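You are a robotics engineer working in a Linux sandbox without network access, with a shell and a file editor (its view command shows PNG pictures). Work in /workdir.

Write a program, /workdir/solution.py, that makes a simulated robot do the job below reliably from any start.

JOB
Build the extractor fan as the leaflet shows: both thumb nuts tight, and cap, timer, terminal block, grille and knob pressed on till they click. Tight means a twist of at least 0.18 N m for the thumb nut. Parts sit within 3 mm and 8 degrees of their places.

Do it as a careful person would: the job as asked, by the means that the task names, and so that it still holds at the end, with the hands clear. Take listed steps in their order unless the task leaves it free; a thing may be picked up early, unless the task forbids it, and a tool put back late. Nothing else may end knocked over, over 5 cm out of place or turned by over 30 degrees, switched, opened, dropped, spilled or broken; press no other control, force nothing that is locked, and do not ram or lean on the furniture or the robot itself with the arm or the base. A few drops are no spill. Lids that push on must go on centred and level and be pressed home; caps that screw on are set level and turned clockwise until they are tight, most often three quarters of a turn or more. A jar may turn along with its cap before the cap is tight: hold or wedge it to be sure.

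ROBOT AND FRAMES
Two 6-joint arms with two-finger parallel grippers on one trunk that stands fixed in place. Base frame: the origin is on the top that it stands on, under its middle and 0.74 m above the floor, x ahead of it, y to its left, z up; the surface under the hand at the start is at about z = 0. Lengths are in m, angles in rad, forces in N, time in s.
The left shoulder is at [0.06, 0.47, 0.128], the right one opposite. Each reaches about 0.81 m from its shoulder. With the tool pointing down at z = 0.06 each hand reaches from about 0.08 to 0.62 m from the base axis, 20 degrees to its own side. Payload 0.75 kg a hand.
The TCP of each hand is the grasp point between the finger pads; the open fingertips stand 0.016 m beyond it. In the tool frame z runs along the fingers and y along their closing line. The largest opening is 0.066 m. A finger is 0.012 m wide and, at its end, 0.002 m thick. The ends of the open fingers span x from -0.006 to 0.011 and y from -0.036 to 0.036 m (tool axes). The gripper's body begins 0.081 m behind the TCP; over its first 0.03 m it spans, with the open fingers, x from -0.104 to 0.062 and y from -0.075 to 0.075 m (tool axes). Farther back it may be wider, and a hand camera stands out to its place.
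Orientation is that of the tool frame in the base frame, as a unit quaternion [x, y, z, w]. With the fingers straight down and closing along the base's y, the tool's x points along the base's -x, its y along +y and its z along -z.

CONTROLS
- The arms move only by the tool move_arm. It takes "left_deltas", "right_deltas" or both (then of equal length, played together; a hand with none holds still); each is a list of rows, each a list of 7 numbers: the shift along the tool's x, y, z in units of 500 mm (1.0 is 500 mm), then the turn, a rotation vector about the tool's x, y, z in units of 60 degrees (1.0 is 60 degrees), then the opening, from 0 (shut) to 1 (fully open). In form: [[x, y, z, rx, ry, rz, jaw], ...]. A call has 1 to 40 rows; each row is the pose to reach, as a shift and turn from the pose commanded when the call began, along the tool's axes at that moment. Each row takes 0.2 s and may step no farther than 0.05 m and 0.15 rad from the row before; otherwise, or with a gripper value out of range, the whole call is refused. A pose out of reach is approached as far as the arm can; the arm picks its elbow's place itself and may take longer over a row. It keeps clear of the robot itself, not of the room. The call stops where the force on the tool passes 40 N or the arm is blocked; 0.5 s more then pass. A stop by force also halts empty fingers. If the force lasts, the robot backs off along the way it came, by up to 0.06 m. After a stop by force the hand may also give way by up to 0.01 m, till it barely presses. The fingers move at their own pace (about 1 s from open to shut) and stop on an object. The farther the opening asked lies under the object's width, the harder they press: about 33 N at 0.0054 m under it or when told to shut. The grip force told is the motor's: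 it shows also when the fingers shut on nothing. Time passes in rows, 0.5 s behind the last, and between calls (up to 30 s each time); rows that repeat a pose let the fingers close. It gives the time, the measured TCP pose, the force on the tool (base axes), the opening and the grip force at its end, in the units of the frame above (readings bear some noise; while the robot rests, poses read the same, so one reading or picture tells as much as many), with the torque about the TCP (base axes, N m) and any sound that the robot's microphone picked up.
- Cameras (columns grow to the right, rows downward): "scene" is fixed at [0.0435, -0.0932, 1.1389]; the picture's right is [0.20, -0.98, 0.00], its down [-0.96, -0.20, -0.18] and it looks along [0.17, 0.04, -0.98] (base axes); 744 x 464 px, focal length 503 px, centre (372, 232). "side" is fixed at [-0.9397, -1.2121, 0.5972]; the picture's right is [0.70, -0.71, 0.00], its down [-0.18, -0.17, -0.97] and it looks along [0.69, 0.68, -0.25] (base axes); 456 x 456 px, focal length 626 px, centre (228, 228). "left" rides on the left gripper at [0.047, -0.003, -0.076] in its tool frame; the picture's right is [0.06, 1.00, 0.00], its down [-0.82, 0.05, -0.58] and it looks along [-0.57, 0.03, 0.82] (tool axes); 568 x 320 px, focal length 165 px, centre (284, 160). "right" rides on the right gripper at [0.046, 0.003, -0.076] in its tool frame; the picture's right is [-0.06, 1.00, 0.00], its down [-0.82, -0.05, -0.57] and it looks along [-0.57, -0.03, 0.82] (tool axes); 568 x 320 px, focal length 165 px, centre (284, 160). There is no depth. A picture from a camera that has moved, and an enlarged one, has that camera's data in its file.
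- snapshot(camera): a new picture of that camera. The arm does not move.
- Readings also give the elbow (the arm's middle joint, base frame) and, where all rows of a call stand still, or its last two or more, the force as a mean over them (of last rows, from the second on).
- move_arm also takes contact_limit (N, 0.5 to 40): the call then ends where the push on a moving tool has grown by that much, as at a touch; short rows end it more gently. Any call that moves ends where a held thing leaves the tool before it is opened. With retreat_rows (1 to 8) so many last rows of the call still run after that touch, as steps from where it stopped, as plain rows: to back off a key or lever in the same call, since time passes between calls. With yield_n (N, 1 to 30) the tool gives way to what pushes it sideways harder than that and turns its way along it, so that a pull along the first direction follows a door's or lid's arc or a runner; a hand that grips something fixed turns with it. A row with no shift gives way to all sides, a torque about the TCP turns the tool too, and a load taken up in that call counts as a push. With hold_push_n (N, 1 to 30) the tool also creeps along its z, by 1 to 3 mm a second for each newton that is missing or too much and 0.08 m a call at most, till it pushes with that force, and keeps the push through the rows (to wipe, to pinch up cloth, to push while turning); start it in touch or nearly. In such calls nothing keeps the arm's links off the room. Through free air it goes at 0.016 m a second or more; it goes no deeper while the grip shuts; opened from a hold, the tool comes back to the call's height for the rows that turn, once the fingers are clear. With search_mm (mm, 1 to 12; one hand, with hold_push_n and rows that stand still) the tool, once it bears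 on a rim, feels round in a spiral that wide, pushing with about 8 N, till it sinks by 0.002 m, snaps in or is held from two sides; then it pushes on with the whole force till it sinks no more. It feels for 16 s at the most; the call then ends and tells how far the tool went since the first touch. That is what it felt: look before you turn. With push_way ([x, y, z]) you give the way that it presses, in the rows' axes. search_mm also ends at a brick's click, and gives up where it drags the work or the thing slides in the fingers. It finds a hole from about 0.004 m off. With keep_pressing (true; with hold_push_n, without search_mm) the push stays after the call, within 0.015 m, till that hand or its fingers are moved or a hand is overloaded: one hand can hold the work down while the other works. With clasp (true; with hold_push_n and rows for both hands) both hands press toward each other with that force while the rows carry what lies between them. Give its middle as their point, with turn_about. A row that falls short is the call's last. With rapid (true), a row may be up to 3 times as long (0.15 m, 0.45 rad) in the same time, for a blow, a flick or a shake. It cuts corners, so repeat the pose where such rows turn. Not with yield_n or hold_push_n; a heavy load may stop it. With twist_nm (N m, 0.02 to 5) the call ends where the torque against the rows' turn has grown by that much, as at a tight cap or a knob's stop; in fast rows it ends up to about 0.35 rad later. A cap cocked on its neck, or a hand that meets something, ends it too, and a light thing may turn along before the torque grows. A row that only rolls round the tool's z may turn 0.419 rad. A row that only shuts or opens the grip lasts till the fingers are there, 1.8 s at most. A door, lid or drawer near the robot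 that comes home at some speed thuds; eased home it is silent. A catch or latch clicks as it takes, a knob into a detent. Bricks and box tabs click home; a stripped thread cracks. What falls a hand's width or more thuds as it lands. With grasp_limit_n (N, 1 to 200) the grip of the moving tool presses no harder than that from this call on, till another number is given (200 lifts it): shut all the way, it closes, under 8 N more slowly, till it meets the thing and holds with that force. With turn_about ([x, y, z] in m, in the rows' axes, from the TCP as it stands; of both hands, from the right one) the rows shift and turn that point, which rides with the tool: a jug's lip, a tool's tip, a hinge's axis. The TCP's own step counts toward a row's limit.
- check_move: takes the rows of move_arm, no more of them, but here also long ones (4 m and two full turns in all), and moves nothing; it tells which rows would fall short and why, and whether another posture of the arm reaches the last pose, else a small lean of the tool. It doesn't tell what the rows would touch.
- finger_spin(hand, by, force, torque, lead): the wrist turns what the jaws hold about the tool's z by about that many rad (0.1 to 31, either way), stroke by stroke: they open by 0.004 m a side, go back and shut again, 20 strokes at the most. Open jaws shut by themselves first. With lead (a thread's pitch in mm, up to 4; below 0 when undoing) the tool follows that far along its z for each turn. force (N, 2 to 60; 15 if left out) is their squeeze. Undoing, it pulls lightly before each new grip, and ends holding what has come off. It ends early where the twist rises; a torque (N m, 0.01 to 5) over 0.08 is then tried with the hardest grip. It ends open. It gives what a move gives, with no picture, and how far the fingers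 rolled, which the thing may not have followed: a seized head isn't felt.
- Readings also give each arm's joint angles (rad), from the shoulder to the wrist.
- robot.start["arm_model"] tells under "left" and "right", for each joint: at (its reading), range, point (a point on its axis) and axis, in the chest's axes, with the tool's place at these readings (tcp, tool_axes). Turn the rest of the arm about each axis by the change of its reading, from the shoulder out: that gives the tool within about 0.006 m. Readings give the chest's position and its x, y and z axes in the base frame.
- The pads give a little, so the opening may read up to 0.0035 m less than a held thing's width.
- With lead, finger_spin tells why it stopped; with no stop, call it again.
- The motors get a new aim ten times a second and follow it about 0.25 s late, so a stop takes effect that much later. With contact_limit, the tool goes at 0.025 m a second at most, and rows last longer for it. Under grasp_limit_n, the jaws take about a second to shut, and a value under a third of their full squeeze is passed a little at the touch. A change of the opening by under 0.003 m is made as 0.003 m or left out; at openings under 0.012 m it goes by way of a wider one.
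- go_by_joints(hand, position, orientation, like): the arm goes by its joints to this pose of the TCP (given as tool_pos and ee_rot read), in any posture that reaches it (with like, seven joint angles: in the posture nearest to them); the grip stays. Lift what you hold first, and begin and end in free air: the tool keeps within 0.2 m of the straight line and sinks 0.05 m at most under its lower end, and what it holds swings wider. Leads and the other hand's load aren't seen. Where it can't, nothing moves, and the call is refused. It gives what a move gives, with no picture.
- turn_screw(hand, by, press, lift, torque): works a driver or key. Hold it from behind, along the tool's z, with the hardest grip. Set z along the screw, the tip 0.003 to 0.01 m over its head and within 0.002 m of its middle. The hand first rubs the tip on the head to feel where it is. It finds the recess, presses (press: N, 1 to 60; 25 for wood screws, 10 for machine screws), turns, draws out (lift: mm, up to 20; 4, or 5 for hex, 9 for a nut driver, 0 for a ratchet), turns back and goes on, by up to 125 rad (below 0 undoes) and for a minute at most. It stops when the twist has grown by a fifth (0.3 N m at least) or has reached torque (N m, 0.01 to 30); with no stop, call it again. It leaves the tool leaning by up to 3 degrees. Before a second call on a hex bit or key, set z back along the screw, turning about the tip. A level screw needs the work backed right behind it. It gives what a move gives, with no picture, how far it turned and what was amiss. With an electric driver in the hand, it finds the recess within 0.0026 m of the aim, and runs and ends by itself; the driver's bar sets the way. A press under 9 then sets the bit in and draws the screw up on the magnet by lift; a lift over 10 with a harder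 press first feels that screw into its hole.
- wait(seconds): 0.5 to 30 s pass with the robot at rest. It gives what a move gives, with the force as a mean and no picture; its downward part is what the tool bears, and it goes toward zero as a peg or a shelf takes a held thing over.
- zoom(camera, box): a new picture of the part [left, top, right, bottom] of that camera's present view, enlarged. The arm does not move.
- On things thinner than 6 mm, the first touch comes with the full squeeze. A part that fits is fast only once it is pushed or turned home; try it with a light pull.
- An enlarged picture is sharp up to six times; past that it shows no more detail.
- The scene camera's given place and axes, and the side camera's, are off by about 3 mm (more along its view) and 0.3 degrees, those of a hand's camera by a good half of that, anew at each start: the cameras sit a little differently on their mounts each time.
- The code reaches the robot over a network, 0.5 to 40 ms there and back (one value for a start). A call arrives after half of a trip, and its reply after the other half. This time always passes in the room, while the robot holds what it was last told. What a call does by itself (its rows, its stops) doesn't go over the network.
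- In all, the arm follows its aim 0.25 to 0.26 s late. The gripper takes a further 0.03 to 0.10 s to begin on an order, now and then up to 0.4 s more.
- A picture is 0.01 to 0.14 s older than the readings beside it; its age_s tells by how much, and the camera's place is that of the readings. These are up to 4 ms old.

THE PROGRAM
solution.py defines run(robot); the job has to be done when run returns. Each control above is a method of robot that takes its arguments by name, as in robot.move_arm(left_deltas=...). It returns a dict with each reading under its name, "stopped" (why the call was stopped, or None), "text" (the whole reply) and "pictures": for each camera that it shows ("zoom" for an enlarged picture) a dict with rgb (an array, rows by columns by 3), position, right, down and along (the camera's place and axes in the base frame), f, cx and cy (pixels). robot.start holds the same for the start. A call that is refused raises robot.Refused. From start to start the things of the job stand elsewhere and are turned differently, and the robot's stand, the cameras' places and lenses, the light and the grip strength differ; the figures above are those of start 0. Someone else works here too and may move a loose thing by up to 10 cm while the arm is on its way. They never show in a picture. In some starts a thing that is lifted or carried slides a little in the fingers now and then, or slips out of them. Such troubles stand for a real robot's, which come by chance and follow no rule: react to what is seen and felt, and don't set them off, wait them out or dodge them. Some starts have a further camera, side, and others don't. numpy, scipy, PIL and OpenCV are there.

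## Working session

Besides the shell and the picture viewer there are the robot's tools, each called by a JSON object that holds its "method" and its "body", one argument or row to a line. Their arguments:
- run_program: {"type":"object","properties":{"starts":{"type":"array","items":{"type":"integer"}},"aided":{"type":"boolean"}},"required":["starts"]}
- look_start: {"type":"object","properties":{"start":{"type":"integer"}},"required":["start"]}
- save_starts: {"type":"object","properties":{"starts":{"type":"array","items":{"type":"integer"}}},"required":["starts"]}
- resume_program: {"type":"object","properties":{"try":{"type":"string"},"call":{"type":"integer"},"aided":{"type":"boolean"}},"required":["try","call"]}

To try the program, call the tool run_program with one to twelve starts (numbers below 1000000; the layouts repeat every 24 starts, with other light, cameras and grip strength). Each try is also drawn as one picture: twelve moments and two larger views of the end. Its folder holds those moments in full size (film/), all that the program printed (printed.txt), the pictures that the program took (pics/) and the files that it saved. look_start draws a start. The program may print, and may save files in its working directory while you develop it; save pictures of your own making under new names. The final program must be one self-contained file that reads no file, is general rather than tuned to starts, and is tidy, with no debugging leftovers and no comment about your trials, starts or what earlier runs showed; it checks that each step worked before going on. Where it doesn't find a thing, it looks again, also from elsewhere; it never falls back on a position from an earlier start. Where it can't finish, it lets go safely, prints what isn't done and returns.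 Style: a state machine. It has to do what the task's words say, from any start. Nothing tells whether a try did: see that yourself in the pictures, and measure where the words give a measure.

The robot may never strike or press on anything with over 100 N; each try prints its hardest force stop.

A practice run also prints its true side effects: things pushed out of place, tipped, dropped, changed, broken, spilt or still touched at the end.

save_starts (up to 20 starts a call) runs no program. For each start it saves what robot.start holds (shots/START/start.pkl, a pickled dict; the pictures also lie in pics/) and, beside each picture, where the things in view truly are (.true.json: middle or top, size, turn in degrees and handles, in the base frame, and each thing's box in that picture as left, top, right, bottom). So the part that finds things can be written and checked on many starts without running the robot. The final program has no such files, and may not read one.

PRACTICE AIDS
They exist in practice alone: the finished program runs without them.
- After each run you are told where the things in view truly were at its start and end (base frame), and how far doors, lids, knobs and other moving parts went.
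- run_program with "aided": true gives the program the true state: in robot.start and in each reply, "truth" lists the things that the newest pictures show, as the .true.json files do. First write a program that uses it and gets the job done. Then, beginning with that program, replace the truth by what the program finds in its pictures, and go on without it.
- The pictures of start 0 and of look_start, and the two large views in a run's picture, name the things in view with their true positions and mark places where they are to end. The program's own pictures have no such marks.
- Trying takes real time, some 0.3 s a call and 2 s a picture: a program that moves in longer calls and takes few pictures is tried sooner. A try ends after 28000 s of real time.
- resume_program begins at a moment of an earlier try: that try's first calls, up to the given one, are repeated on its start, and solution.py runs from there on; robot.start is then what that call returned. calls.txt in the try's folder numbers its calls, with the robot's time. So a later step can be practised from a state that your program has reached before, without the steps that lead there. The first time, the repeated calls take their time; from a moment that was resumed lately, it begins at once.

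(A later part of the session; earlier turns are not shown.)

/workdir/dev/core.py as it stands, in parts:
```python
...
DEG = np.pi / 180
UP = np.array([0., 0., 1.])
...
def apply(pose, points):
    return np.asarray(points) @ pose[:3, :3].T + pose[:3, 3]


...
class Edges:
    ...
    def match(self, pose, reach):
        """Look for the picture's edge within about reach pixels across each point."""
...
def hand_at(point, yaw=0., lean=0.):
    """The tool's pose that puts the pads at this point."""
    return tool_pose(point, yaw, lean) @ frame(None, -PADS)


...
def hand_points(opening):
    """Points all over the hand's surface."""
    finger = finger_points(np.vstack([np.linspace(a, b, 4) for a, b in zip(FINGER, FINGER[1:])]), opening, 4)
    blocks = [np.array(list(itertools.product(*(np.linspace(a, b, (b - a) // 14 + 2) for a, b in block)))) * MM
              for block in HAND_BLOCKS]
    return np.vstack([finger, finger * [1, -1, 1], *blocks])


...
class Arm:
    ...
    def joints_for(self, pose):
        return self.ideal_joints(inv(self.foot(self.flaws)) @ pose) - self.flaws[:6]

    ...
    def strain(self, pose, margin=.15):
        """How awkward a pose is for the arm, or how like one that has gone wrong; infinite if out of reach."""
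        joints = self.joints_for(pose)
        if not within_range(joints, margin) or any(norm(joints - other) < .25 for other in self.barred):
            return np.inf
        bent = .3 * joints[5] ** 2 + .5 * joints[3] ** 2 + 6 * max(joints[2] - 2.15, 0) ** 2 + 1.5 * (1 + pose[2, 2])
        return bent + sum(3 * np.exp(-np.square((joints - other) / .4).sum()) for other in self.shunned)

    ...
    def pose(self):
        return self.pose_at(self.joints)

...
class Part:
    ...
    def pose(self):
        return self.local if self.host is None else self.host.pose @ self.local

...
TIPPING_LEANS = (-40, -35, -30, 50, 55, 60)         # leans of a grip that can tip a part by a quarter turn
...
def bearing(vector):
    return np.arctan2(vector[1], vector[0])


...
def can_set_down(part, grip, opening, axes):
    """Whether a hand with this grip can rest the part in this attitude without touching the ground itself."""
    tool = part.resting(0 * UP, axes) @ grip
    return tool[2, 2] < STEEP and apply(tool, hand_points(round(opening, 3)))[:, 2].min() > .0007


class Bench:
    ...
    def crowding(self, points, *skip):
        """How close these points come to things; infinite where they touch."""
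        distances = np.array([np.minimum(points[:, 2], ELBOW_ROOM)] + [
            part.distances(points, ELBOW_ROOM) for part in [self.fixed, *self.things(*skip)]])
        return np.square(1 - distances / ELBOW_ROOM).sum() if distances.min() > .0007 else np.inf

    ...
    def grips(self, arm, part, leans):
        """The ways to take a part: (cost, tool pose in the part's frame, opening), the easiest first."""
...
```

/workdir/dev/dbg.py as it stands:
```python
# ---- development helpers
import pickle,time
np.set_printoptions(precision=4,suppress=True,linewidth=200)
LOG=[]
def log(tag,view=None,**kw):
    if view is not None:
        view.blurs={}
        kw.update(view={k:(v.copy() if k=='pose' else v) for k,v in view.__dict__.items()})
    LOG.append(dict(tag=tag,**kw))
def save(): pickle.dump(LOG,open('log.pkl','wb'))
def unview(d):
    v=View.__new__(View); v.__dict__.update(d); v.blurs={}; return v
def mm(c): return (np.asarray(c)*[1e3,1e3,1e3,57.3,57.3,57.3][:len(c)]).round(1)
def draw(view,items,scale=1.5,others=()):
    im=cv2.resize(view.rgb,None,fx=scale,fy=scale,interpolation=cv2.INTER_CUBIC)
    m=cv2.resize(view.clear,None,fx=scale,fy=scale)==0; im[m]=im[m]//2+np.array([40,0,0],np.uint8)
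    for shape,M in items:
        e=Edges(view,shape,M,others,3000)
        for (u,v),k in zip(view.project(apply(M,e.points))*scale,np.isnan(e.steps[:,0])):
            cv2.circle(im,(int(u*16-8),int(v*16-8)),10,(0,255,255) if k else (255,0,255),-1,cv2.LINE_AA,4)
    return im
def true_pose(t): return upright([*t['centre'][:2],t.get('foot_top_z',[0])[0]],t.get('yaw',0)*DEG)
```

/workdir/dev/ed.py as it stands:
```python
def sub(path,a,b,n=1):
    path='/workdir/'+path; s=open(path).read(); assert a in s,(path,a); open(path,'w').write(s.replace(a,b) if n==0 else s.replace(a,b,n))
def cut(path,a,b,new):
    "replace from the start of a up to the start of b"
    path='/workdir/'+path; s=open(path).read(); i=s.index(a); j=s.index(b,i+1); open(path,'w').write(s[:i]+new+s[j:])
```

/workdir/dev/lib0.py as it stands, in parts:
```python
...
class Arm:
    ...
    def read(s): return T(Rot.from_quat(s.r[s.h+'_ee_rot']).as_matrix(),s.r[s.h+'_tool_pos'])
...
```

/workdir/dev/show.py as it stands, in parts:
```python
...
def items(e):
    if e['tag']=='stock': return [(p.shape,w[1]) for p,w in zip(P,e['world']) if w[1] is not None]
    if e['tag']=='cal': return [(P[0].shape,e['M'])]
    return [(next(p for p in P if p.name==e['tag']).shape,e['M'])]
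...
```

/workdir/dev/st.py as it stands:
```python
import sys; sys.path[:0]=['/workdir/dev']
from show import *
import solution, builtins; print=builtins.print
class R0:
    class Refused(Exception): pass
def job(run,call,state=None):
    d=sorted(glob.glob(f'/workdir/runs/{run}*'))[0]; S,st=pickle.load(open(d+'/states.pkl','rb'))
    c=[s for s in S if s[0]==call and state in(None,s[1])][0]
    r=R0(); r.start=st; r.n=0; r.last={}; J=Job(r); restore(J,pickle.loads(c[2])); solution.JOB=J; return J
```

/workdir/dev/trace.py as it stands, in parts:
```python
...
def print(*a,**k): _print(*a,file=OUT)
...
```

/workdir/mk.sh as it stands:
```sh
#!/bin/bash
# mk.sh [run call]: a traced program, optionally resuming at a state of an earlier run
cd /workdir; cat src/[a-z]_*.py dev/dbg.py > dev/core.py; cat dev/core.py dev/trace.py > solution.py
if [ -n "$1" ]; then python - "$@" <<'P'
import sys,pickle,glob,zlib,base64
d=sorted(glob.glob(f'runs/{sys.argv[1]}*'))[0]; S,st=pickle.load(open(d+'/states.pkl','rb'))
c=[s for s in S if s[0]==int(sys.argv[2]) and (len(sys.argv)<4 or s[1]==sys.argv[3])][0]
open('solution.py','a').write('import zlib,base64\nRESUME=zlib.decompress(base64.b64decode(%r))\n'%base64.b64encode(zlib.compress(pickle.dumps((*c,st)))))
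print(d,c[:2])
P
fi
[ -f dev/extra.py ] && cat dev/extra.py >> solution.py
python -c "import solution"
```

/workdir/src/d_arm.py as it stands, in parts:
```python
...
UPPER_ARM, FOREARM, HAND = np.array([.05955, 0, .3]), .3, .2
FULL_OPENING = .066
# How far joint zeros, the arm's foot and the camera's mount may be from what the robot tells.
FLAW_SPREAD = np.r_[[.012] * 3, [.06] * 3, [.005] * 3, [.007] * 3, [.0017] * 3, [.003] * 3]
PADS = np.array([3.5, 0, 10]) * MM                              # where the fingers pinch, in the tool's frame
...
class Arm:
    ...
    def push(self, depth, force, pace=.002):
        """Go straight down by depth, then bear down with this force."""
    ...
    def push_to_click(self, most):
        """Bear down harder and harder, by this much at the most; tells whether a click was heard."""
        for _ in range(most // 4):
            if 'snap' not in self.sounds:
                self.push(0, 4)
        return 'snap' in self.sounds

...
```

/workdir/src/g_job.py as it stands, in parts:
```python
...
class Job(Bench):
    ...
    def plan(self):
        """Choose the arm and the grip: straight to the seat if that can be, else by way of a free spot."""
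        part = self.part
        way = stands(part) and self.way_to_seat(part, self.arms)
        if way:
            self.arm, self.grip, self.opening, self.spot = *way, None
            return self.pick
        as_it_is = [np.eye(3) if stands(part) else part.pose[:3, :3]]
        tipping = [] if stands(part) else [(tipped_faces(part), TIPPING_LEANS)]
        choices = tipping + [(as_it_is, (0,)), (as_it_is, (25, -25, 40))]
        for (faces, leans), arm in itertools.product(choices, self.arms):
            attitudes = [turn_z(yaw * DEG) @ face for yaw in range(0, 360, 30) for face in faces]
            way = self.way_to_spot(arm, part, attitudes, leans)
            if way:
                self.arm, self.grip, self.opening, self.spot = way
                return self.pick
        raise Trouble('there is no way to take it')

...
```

View /workdir/pics/show.png

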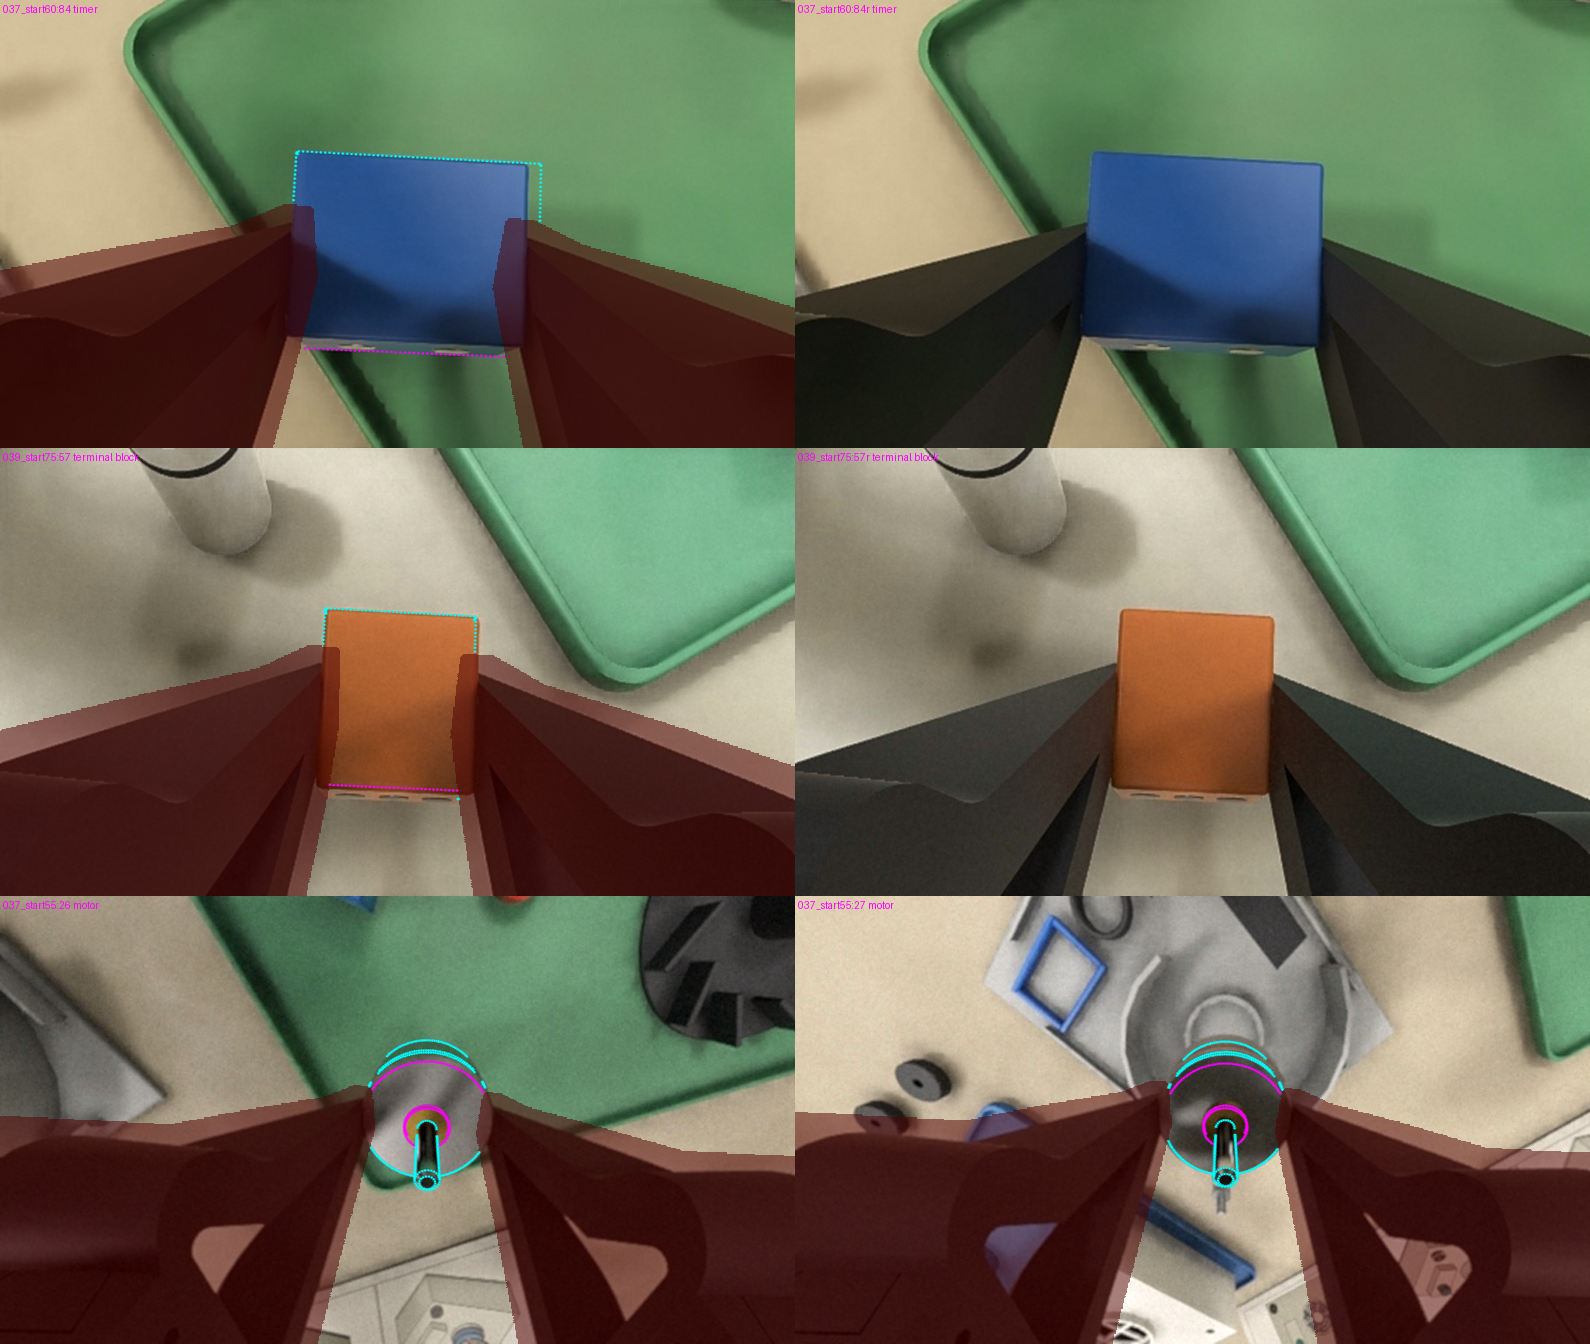

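```bash
cd /workdir; ./mk.sh 039_start64 578 survey
```

```text
runs/039_start64 (578, 'survey')
```

{"method": "resume_program", "body": {
  "try": "039_start64",
  "call": 578,
  "aided": true
}}

```text
start 64: the program ran to its end; ended at 1003 s after 69 calls; force stops 0; side effects: none; picture: runs/040_start64/film.png
truly, at the start (base frame, m): fan back plate middle [0.383, 0.075, 0.04], turned 170.0 degrees; fan motor middle [0.42, 0.28, 0.03], turned -90.0 degrees; impeller middle [0.403, 0.413, 0.014], turned -90.0 degrees; capacitor middle [0.181, 0.283, 0.019], turned 151.0 degrees; fan hood middle [0.4, -0.175, 0.047], turned -90.0 degrees; filter pad middle [0.258, -0.24, 0.013], turned -90.0 degrees; spinner cap middle [0.375, 0.337, 0.011], turned 167.0 degrees; timer module middle [0.331, 0.259, 0.017], turned -60.0 degrees; terminal block middle [0.243, 0.329, 0.012], turned -86.0 degrees; thumb nut middle [0.165, -0.148, 0.008], turned 122.0 degrees; thumb nut middle [0.156, -0.209, 0.008], turned -17.0 degrees; round grille middle [0.279, 0.421, 0.022], turned -90.0 degrees; timer knob middle [0.199, 0.382, 0.007], turned 129.0 degrees; purple face cloth middle [0.347, -0.433, 0.018], its own corners [[0.353, -0.424, 0.003], [0.462, -0.379, 0.003], [0.301, -0.505, 0.003], [0.203, -0.389, 0.004]], 34% lying open; bathroom cleaner spray middle [0.437, -0.722, 0.25], turned -8.0 degrees; sanitiser spray middle [0.308, -0.731, 0.25], turned -5.0 degrees
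truly, at the end (base frame, m): fan back plate middle [0.277, 0.096, 0.04], turned 180.0 degrees; fan motor middle [0.3, 0.096, 0.031], turned -109.0 degrees; impeller middle [0.3, 0.096, 0.039], turned -140.0 degrees; capacitor middle [0.21, 0.099, 0.024], turned 136.0 degrees; fan hood middle [0.276, 0.096, 0.048], turned 180.0 degrees; filter pad middle [0.258, -0.24, 0.013], turned -90.0 degrees; spinner cap middle [0.3, 0.096, 0.055], turned 125.0 degrees; timer module middle [0.21, 0.054, 0.021], turned -1.0 degrees; terminal block middle [0.211, 0.13, 0.019], turned 179.0 degrees; thumb nut middle [0.165, -0.148, 0.008], turned 122.0 degrees; thumb nut middle [0.126, 0.347, 0.014], turned -37.0 degrees; round grille middle [0.279, 0.421, 0.022], turned -90.0 degrees; timer knob middle [0.199, 0.382, 0.007], turned 129.0 degrees; purple face cloth middle [0.347, -0.433, 0.018], its own corners [[0.353, -0.424, 0.003], [0.462, -0.379, 0.003], [0.301, -0.505, 0.003], [0.203, -0.389, 0.004]], 34% lying open; green parts tray middle [0.345, 0.355, 0.006], turned -90.0 degrees; bathroom cleaner spray middle [0.437, -0.722, 0.25], turned -8.0 degrees
thumb nut: there is no way to take it
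thumb nut: there is no way to take it
thumb nut: there is no way to take it
thumb nut: there is no way to take it
thumb nut: there is no way to take it
thumb nut: there is no way to take it
thumb nut: there is no way to take it
thumb nut: there is no way to take it
thumb nut: there is no way to take it
thumb nut: there is no way to take it
thumb nut: there is no way to take it
thumb nut: there is no way to take it
Not done: thumb nut, thumb nut, filter pad, knob, grille
 left: ['thumb nut', 'thumb nut', 'filter pad', 'knob', 'grille']
```

```bash
cd /workdir; ./mk.sh; head -12 runs/040_start64/trace.txt | cut -c1-160; cat > dev/t55.py <<'P'
import sys; sys.path[:0]=['/workdir/dev']
from st import *
J=job('040_start64',583,'plan'); p=J.part; print(p.pose.round(3))
for arm in J.arms:
  for leans in (TIPPING_LEANS,(0,),(25,-25,40),(-50,-45,45,65)):
    g=J.grips(arm,p,leans); print(arm.side,leans,[(round(c,1),round(o,3),[can_set_down(p,gr,o,np.eye(3))]) for c,gr,o in g])
arm=J.left
point=apply(p.pose,.0095*UP)
for side in (1,-1):
  for lean in range(-60,61,10):
    t=hand_at(point,bearing(side*p.pose[:3,2]),lean*DEG); print(side,lean,arm.joints_for(t).round(2),arm.strain(t),J.crowding(apply(t,hand_points(.033))))
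P
python dev/t55.py
```

```text
[578] survey thumb nut t=833
    stock 0 []
[580] inspect thumb nut t=838
    rec 1 thumb nut 1 [('0.72', 'c0.86', [-0.0, 1.0, -0.0]), ('0.33', 'c0.72', [-0.0, -0.0, 1.0])] [-1.9 -4.1  4. ]
[583] plan thumb nut t=845
thumb nut: there is no way to take it
[583] recover thumb nut t=845
[583] survey thumb nut t=845
    stock 2 []
[586] inspect thumb nut t=852
    rec 3 thumb nut 1 [('0.87', 'c0.90', [0.0, 1.0, 0.0]), ('0.32', 'c0.80', [0.0, -0.0, 1.0])] [ 0.   1.5 -2.2]
[588] plan thumb nut t=855
[[-0.793  0.     0.609  0.119]
 [ 0.609  0.     0.793  0.339]
 [-0.     1.    -0.001  0.017]
 [ 0.     0.     0.     1.   ]]
left (-40, -35, -30, 50, 55, 60) [(np.float64(4.7), 0.039, [np.False_]), (np.float64(4.8), 0.039, [np.False_])]
left (0,) []
left (25, -25, 40) []
left (-50, -45, 45, 65) [(np.float64(6.1), 0.039, [np.False_])]
right (-40, -35, -30, 50, 55, 60) []
right (0,) []
right (25, -25, 40) []
right (-50, -45, 45, 65) []
1 -60 [-0.13  0.18  2.74  0.72  1.2   0.07] 3.1146631598728804 inf
1 -50 [-0.04 -0.02  2.79  0.71  1.13  0.22] 3.221982744120237 inf
1 -40 [ 0.09 -0.21  2.82  0.67  1.06  0.42] 3.286812879654701 inf
1 -30 [ 0.27 -0.38  2.83  0.59  0.98  0.7 ] 3.294034920630868 inf
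1 -20 [ 0.51 -0.5   2.83  0.44  0.9   1.05] 3.2689765037308622 inf
1 -10 [ 0.79 -0.54  2.81  0.23  0.85  1.47] 3.28776704869107 inf
1 0 [ 1.06 -0.51  2.77 -0.    0.87  1.89] 3.387593393247748 inf
1 10 [ 1.27 -0.41  2.73 -0.18  0.93  2.21] 3.494478203122838 inf
1 20 [ 1.44 -0.29  2.67 -0.29  1.03  2.44] 3.5513994051861544 inf
1 30 [ 1.55 -0.15  2.61 -0.35  1.12  2.6 ] 3.5702237654177638 inf
1 40 [ 1.63 -0.    2.55 -0.39  1.23  2.71] 3.58463681098127 inf
1 50 [ 1.69  0.15  2.48 -0.41  1.33  2.79] 3.6259592567536005 10.377431214203423
1 60 [ 1.73  0.3   2.42 -0.42  1.43  2.85] inf 13.596923864931671
-1 -60 [ 1.74  0.32  2.41 -0.42  1.41 -0.28] 1.2659039422473863 inf
-1 -50 [ 1.7   0.18  2.47 -0.4   1.31 -0.34] 1.2756706927736499 inf
-1 -40 [ 1.65  0.03  2.53 -0.38  1.21 -0.42] 1.3684783684079256 inf
-1 -30 [ 1.57 -0.12  2.6  -0.34  1.11 -0.52] 1.5490608773364647 inf
-1 -20 [ 1.46 -0.26  2.66 -0.28  1.02 -0.67] 1.8217346607076725 inf
-1 -10 [ 1.31 -0.39  2.72 -0.17  0.93 -0.89] 2.195216948433245 inf
-1 0 [ 1.1  -0.49  2.76 -0.    0.86 -1.21] 2.6992322457965803 inf
-1 10 [ 0.84 -0.54  2.8   0.23  0.85 -1.61] 3.374511930207943 inf
-1 20 [ 0.57 -0.51  2.82  0.45  0.9  -2.04] 4.164213575318217 inf
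-1 30 [ 0.31 -0.41  2.83  0.6   0.98 -2.4 ] 4.888478502048369 inf
-1 40 [ 0.12 -0.25  2.82  0.68  1.07 -2.68] 5.426719034345805 inf
-1 50 [-0.02 -0.06  2.79  0.72  1.15 -2.89] inf inf
-1 60 [-0.12  0.14  2.75  0.73  1.22 -3.05] inf inf
```

```bash
cd /workdir; python - <<'P'
import sys; sys.path[:0]=['dev']
from ed import sub
sub('src/g_job.py',"(as_it_is, (25, -25, 40))]","(as_it_is, (25, -25, 40, 52))]")
P
./mk.sh 039_start64 578 survey
```

```text
runs/039_start64 (578, 'survey')
```

{"method": "resume_program", "body": {
  "try": "039_start64",
  "call": 578,
  "aided": true
}}

```text
start 64: the program ran to its end; ended at 1935 s after 628 calls; force stops 1, the hardest at 44 N; side effects: none; picture: runs/041_start64/film.png
truly, at the start (base frame, m): fan back plate middle [0.383, 0.075, 0.04], turned 170.0 degrees; fan motor middle [0.42, 0.28, 0.03], turned -90.0 degrees; impeller middle [0.403, 0.413, 0.014], turned -90.0 degrees; capacitor middle [0.181, 0.283, 0.019], turned 151.0 degrees; fan hood middle [0.4, -0.175, 0.047], turned -90.0 degrees; filter pad middle [0.258, -0.24, 0.013], turned -90.0 degrees; spinner cap middle [0.375, 0.337, 0.011], turned 167.0 degrees; timer module middle [0.331, 0.259, 0.017], turned -60.0 degrees; terminal block middle [0.243, 0.329, 0.012], turned -86.0 degrees; thumb nut middle [0.165, -0.148, 0.008], turned 122.0 degrees; thumb nut middle [0.156, -0.209, 0.008], turned -17.0 degrees; round grille middle [0.279, 0.421, 0.022], turned -90.0 degrees; timer knob middle [0.199, 0.382, 0.007], turned 129.0 degrees; purple face cloth middle [0.347, -0.433, 0.018], its own corners [[0.353, -0.424, 0.003], [0.462, -0.379, 0.003], [0.301, -0.505, 0.003], [0.203, -0.389, 0.004]], 34% lying open; bathroom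 cleaner spray middle [0.437, -0.722, 0.25], turned -8.0 degrees; sanitiser spray middle [0.308, -0.731, 0.25], turned -5.0 degrees
truly, at the end (base frame, m): fan back plate middle [0.277, 0.101, 0.04], turned -180.0 degrees; impeller middle [0.301, 0.101, 0.039], turned -140.0 degrees; fan hood middle [0.277, 0.1, 0.047], turned -180.0 degrees; filter pad middle [0.3, 0.1, 0.075], turned -49.0 degrees; thumb nut middle [0.359, 0.039, 0.074], turned 95.0 degrees; thumb nut middle [0.195, 0.163, 0.074], turned 106.0 degrees; round grille middle [0.301, 0.1, 0.085], turned -133.0 degrees; timer knob middle [0.225, 0.064, 0.089], turned 65.0 degrees; purple face cloth middle [0.347, -0.433, 0.018], its own corners [[0.353, -0.424, 0.003], [0.462, -0.379, 0.003], [0.301, -0.505, 0.003], [0.203, -0.389, 0.004]], 34% lying open; green parts tray middle [0.345, 0.355, 0.006], turned -90.0 degrees; bathroom cleaner spray middle [0.437, -0.722, 0.25], turned -8.0 degrees; sanitiser spray middle [0.308, -0.731, 0.25], turned -5.0 degrees; glass cleaner spray middle [0.178, -0.74, 0.25], turned -6.0 degrees; blue parts tray middle [0.35, -0.175, 0.006], turned -90.0 degrees
truly, parts that move: glass cleaner trigger turns from 0 (shut) to 20 (open) degrees: -0 at the start, -0 to -0 on the way, -0 at the end
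thumb nut: the thumb nut is not where it was
knob: stopped in row 4 (left hand): the force on the tool passed its limit at 44 N (the readings are from after the stop); the commanded pose is now the measured one
 left: []
```

```bash
cd /workdir; ./mk.sh; grep -n -B24 -A30 "stopped in row" runs/041_start64/trace.txt | cut -c1-170 | head -90; grep -n -B12 -A3 "not where it was" runs/041_start64/trace.txt | cut -c1-150
```

```text
208-filter pad: in place
209-[1116] survey knob t=1810
210-    stock 91 [('thumb nut', None), ('thumb nut', None)]
211-[1118] inspect knob t=1815
212-    rec 92 knob 1 [('0.92', 'c0.86', [-0.0, -0.0, 1.0])] [ 1.  -0.7  1.1]
213-[1120] plan knob t=1818
214-[1120] pick knob t=1818
215-    see 93 knob 0.83 [-0.3 -0.  -0.5 -0.  -0.  -0.4]
216-    settle 0.6 0.6 [ 0.2 -0.5 -1.3 -0.   0.2 -0. ]
217-    grip 0.021 32.8
218-    load 94 knob 0.53 (0.68) [-0.4 -0.6  0.1  0.1 -0.1 -0.2]
219-[1128] mount knob t=1830
220-    load 95 knob 0.65 (0.59) [-0.4 -0.1  0.3 -0.  -0.7  0. ]
221-    see 96 hood 0.78 [ 0.2 -0.  -0.5  0.  -0.  -0. ]
222-    see 97 hood 0.78 [-0.2 -0.   0.1  0.  -0.   0. ]
223-    load 98 knob 0.63 (0.64) [ 0.  -0.3 -0.2 -0.   0.  -0. ]
224-    settle 0.3 0.7 0.8 0.9 [ 0.5 -0.7  2.6 -0.1 -0.1  0.3]
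225-    push 8.6 2 [-0.2  0.1 -7.4 -0.2 -0.2  0.1] [ 0.4 -0.8  6.6] [3.0, -3.9, 9.2]
226-    push 6.6 2 [-0.   0.1 -0.5 -0.4 -0.2  0.1] [ 0.4 -0.8  6. ] [1.7, -3.9, 21.6]
227-    push 0.0 4 [ 0.4 -0.3 -6.1  0.2  0.1  0.1] [ 0.7 -1.1 -0. ] [-0.4, -0.1, 17.2]
228-    push 0.0 4 [0. 0. 0. 0. 0. 0.] [ 0.7 -1.1 -0. ] [-2.7, 8.4, 19.4]
229-    push 0.0 4 [ 0.1 -0.1 -0.1  0.   0.   0. ] [ 0.8 -1.2 -0.1] [-3.3, 8.5, 26.6]
230-    push 0.0 4 [-0.  -0.1 -0.1 -0.4 -0.2 -0. ] [ 0.9 -1.4 -0.3] [1.7, -0.9, 35.8]
231-    push 0.0 4 [ 0.1 -0.2  0.   0.  -0.   0. ] [ 1.  -1.6 -0.3] [-2.4, 5.7, 38.0]
232:    ! 1147 ['stopped in row 4 (left hand): the force on the tool passed its limit at 44 N (the readings are from after the stop); the commanded pose is now the measur
233:knob: stopped in row 4 (left hand): the force on the tool passed its limit at 44 N (the readings are from after the stop); the commanded pose is now the measured one
234-[1147] recover knob t=1855
235-[1149] survey knob t=1857
236-    regain [ 0.8 14.  13.6 -4.9 -6.8  2.9]
237-    stock 99 [('thumb nut', None), ('thumb nut', None)]
238-[1154] inspect knob t=1865
239-    rec 100 knob 1 [('0.80', 'c0.39', [0.0, 0.0, 1.0]), ('0.71', 'c0.40', [-0.0, 1.0, -0.0])] [-0.8  1.2  2.4]
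240-    rec 101 knob 2 [('0.81', 'c0.41', [-0.0, -0.0, 1.0]), ('0.54', 'c0.35', [-0.0, 1.0, -0.0])] [-0.5  0.7  1.8]
241-[1158] check knob t=1874
242-    see 102 hood 0.69 [ 0.3 -0.7  0.3 -0.   0.1  0.3]
243-    see 103 knob 0.79 [-0.7 -1.1 -1.1 -0.8  0.8 -0. ]
244-[1160] press knob t=1874
245-    settle 0.6 0.6 [-0.5 -0.3  0.4 -0.   0.1 -0.3]
246-    push 3.5 2 [-0.5  0.2 -3.  -0.2  0.2 -0.1]  [-0.5, 0.5, 4.7]
247-    push 0.0 4 [-0.1 -0.  -0.3  0.2 -0.   0.1]  [-2.1, 6.6, 7.7]
248-    push 0.0 4 [-0.  -0.1 -0.2 -0.  -0.  -0. ]  [1.4, -2.7, 16.4]
249-    ! 1168 ['heard: snap']
250-    push 0.0 4 [ 0.3  0.1 -0.9  0.   0.  -0. ]  [1.7, -1.2, 19.3]
251-[1170] check knob t=1890
252-    see 104 hood 0.79 [ 0.1 -0.  -0.1  0.  -0.1  0.1]
253-    see 105 knob 0.55 0.66 [ 0.8  1.6  0.4  1.2  0.5 -0.1]
254-knob: in place
255-[1172] survey grille t=1890
256-    stock 106 [('thumb nut', None), ('thumb nut', None)]
257-[1174] inspect grille t=1895
258-    rec 107 grille 1 [('0.92', 'c0.62', [-0.0, -0.0, 1.0])] [ 0.5 -1.   1.3]
259-[1176] plan grille t=1897
260-[1176] pick grille t=1897
261-    see 108 grille 0.86 [-0.   0.2 -0.1 -0.   0.   0. ]
262-    settle 0.6 0.4 [ 0.4 -0.1  1.   0.  -0.   0.2]
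263-    grip 0.0262 32.6
83-    grip 0.0252 33.0
84- 0.26 0.25 0.26 0.29 0.30[814] check thumb nut t=1267
85-    see 36 hood 0.83 [ 0.7  0.7  0.2 -0.1 -0.  -0.4]
86-    see 37 thumb nut 0.72 [-0.  -0.1 -0.1 -0.1 -0.   0. ]
87-thumb nut: in place
88-[816] survey thumb nut t=1267
89-    stock 38 [('thumb nut', None)]
90-[821] inspect thumb nut t=1279
91-    rec 39 thumb nut 1 [('0.83', 'c0.99', [-0.0, -0.0, 1.0])] [-1.1 -0.1  1.1]
92-[823] plan thumb nut t=1284
93-[823] pick thumb nut t=1284
94-    see 40 thumb nut 0.00 0.00 [0. 0. 0. 0. 0. 0.]
95:thumb nut: the thumb nut is not where it was
96-[825] recover thumb nut t=1290
97-[825] survey thumb nut t=1290
98-    stock 41 [('thumb nut', None), ('thumb nut', [130.0, -88.0])]
```

```bash
cd /workdir; cat > dev/t56.py <<'P'
import glob,re,sys,collections,numpy as np
D=collections.defaultdict(list)
for d in sorted(sum((glob.glob(f'runs/{a}*') for a in sys.argv[1:]),[])):
    L=open(d+'/trace.txt').read().split('\n'); st=None; last=None
    for l in L:
        m=re.match(r'\[\d+\] (\w+) (.*) t=',l)
        if m: st=m.groups(); last=None
        if l.startswith('    push'): last=float(l.rstrip(']').split(',')[-1])
        if 'heard: snap' in l and st: D[st].append(last)
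for k,v in D.items(): v=np.array([x for x in v if x is not None]); print(k,len(v),np.percentile(v,[0,50,90,100]) if len(v) else '')
P
python dev/t56.py 034 036 037 039; grep -c "^\[.*\] press" runs/03[4679]*/trace.txt | grep -v ":0"
```

```text
('mount', 'cap') 44 [-0.3   9.05 10.61 11.8 ]
('mount', 'terminal block') 43 [10.8  15.4  17.28 18.6 ]
('mount', 'timer') 43 [ 5.8 14.3 16.  16.5]
('mount', 'knob') 42 [ 9.7  14.95 17.4  20.8 ]
('mount', 'grille') 42 [15.   21.65 23.96 24.7 ]
```

```bash
cd /workdir; python - <<'P'
import sys; sys.path[:0]=['dev']
from ed import sub
sub('src/d_arm.py',"""            if 'snap' not in self.sounds:
                self.push(0, 4)""","""            if 'snap' not in self.sounds and self.reply[self.side + '_contact_force'][2] < HARD_PUSH:
                self.push(0, 4)""")
sub('src/d_arm.py',"FULL_OPENING = .066\n","FULL_OPENING = .066\nHARD_PUSH = 31                                                  # N: one step short of the robot's force stop\n")
P
./mk.sh
```

```text
(no output)
```

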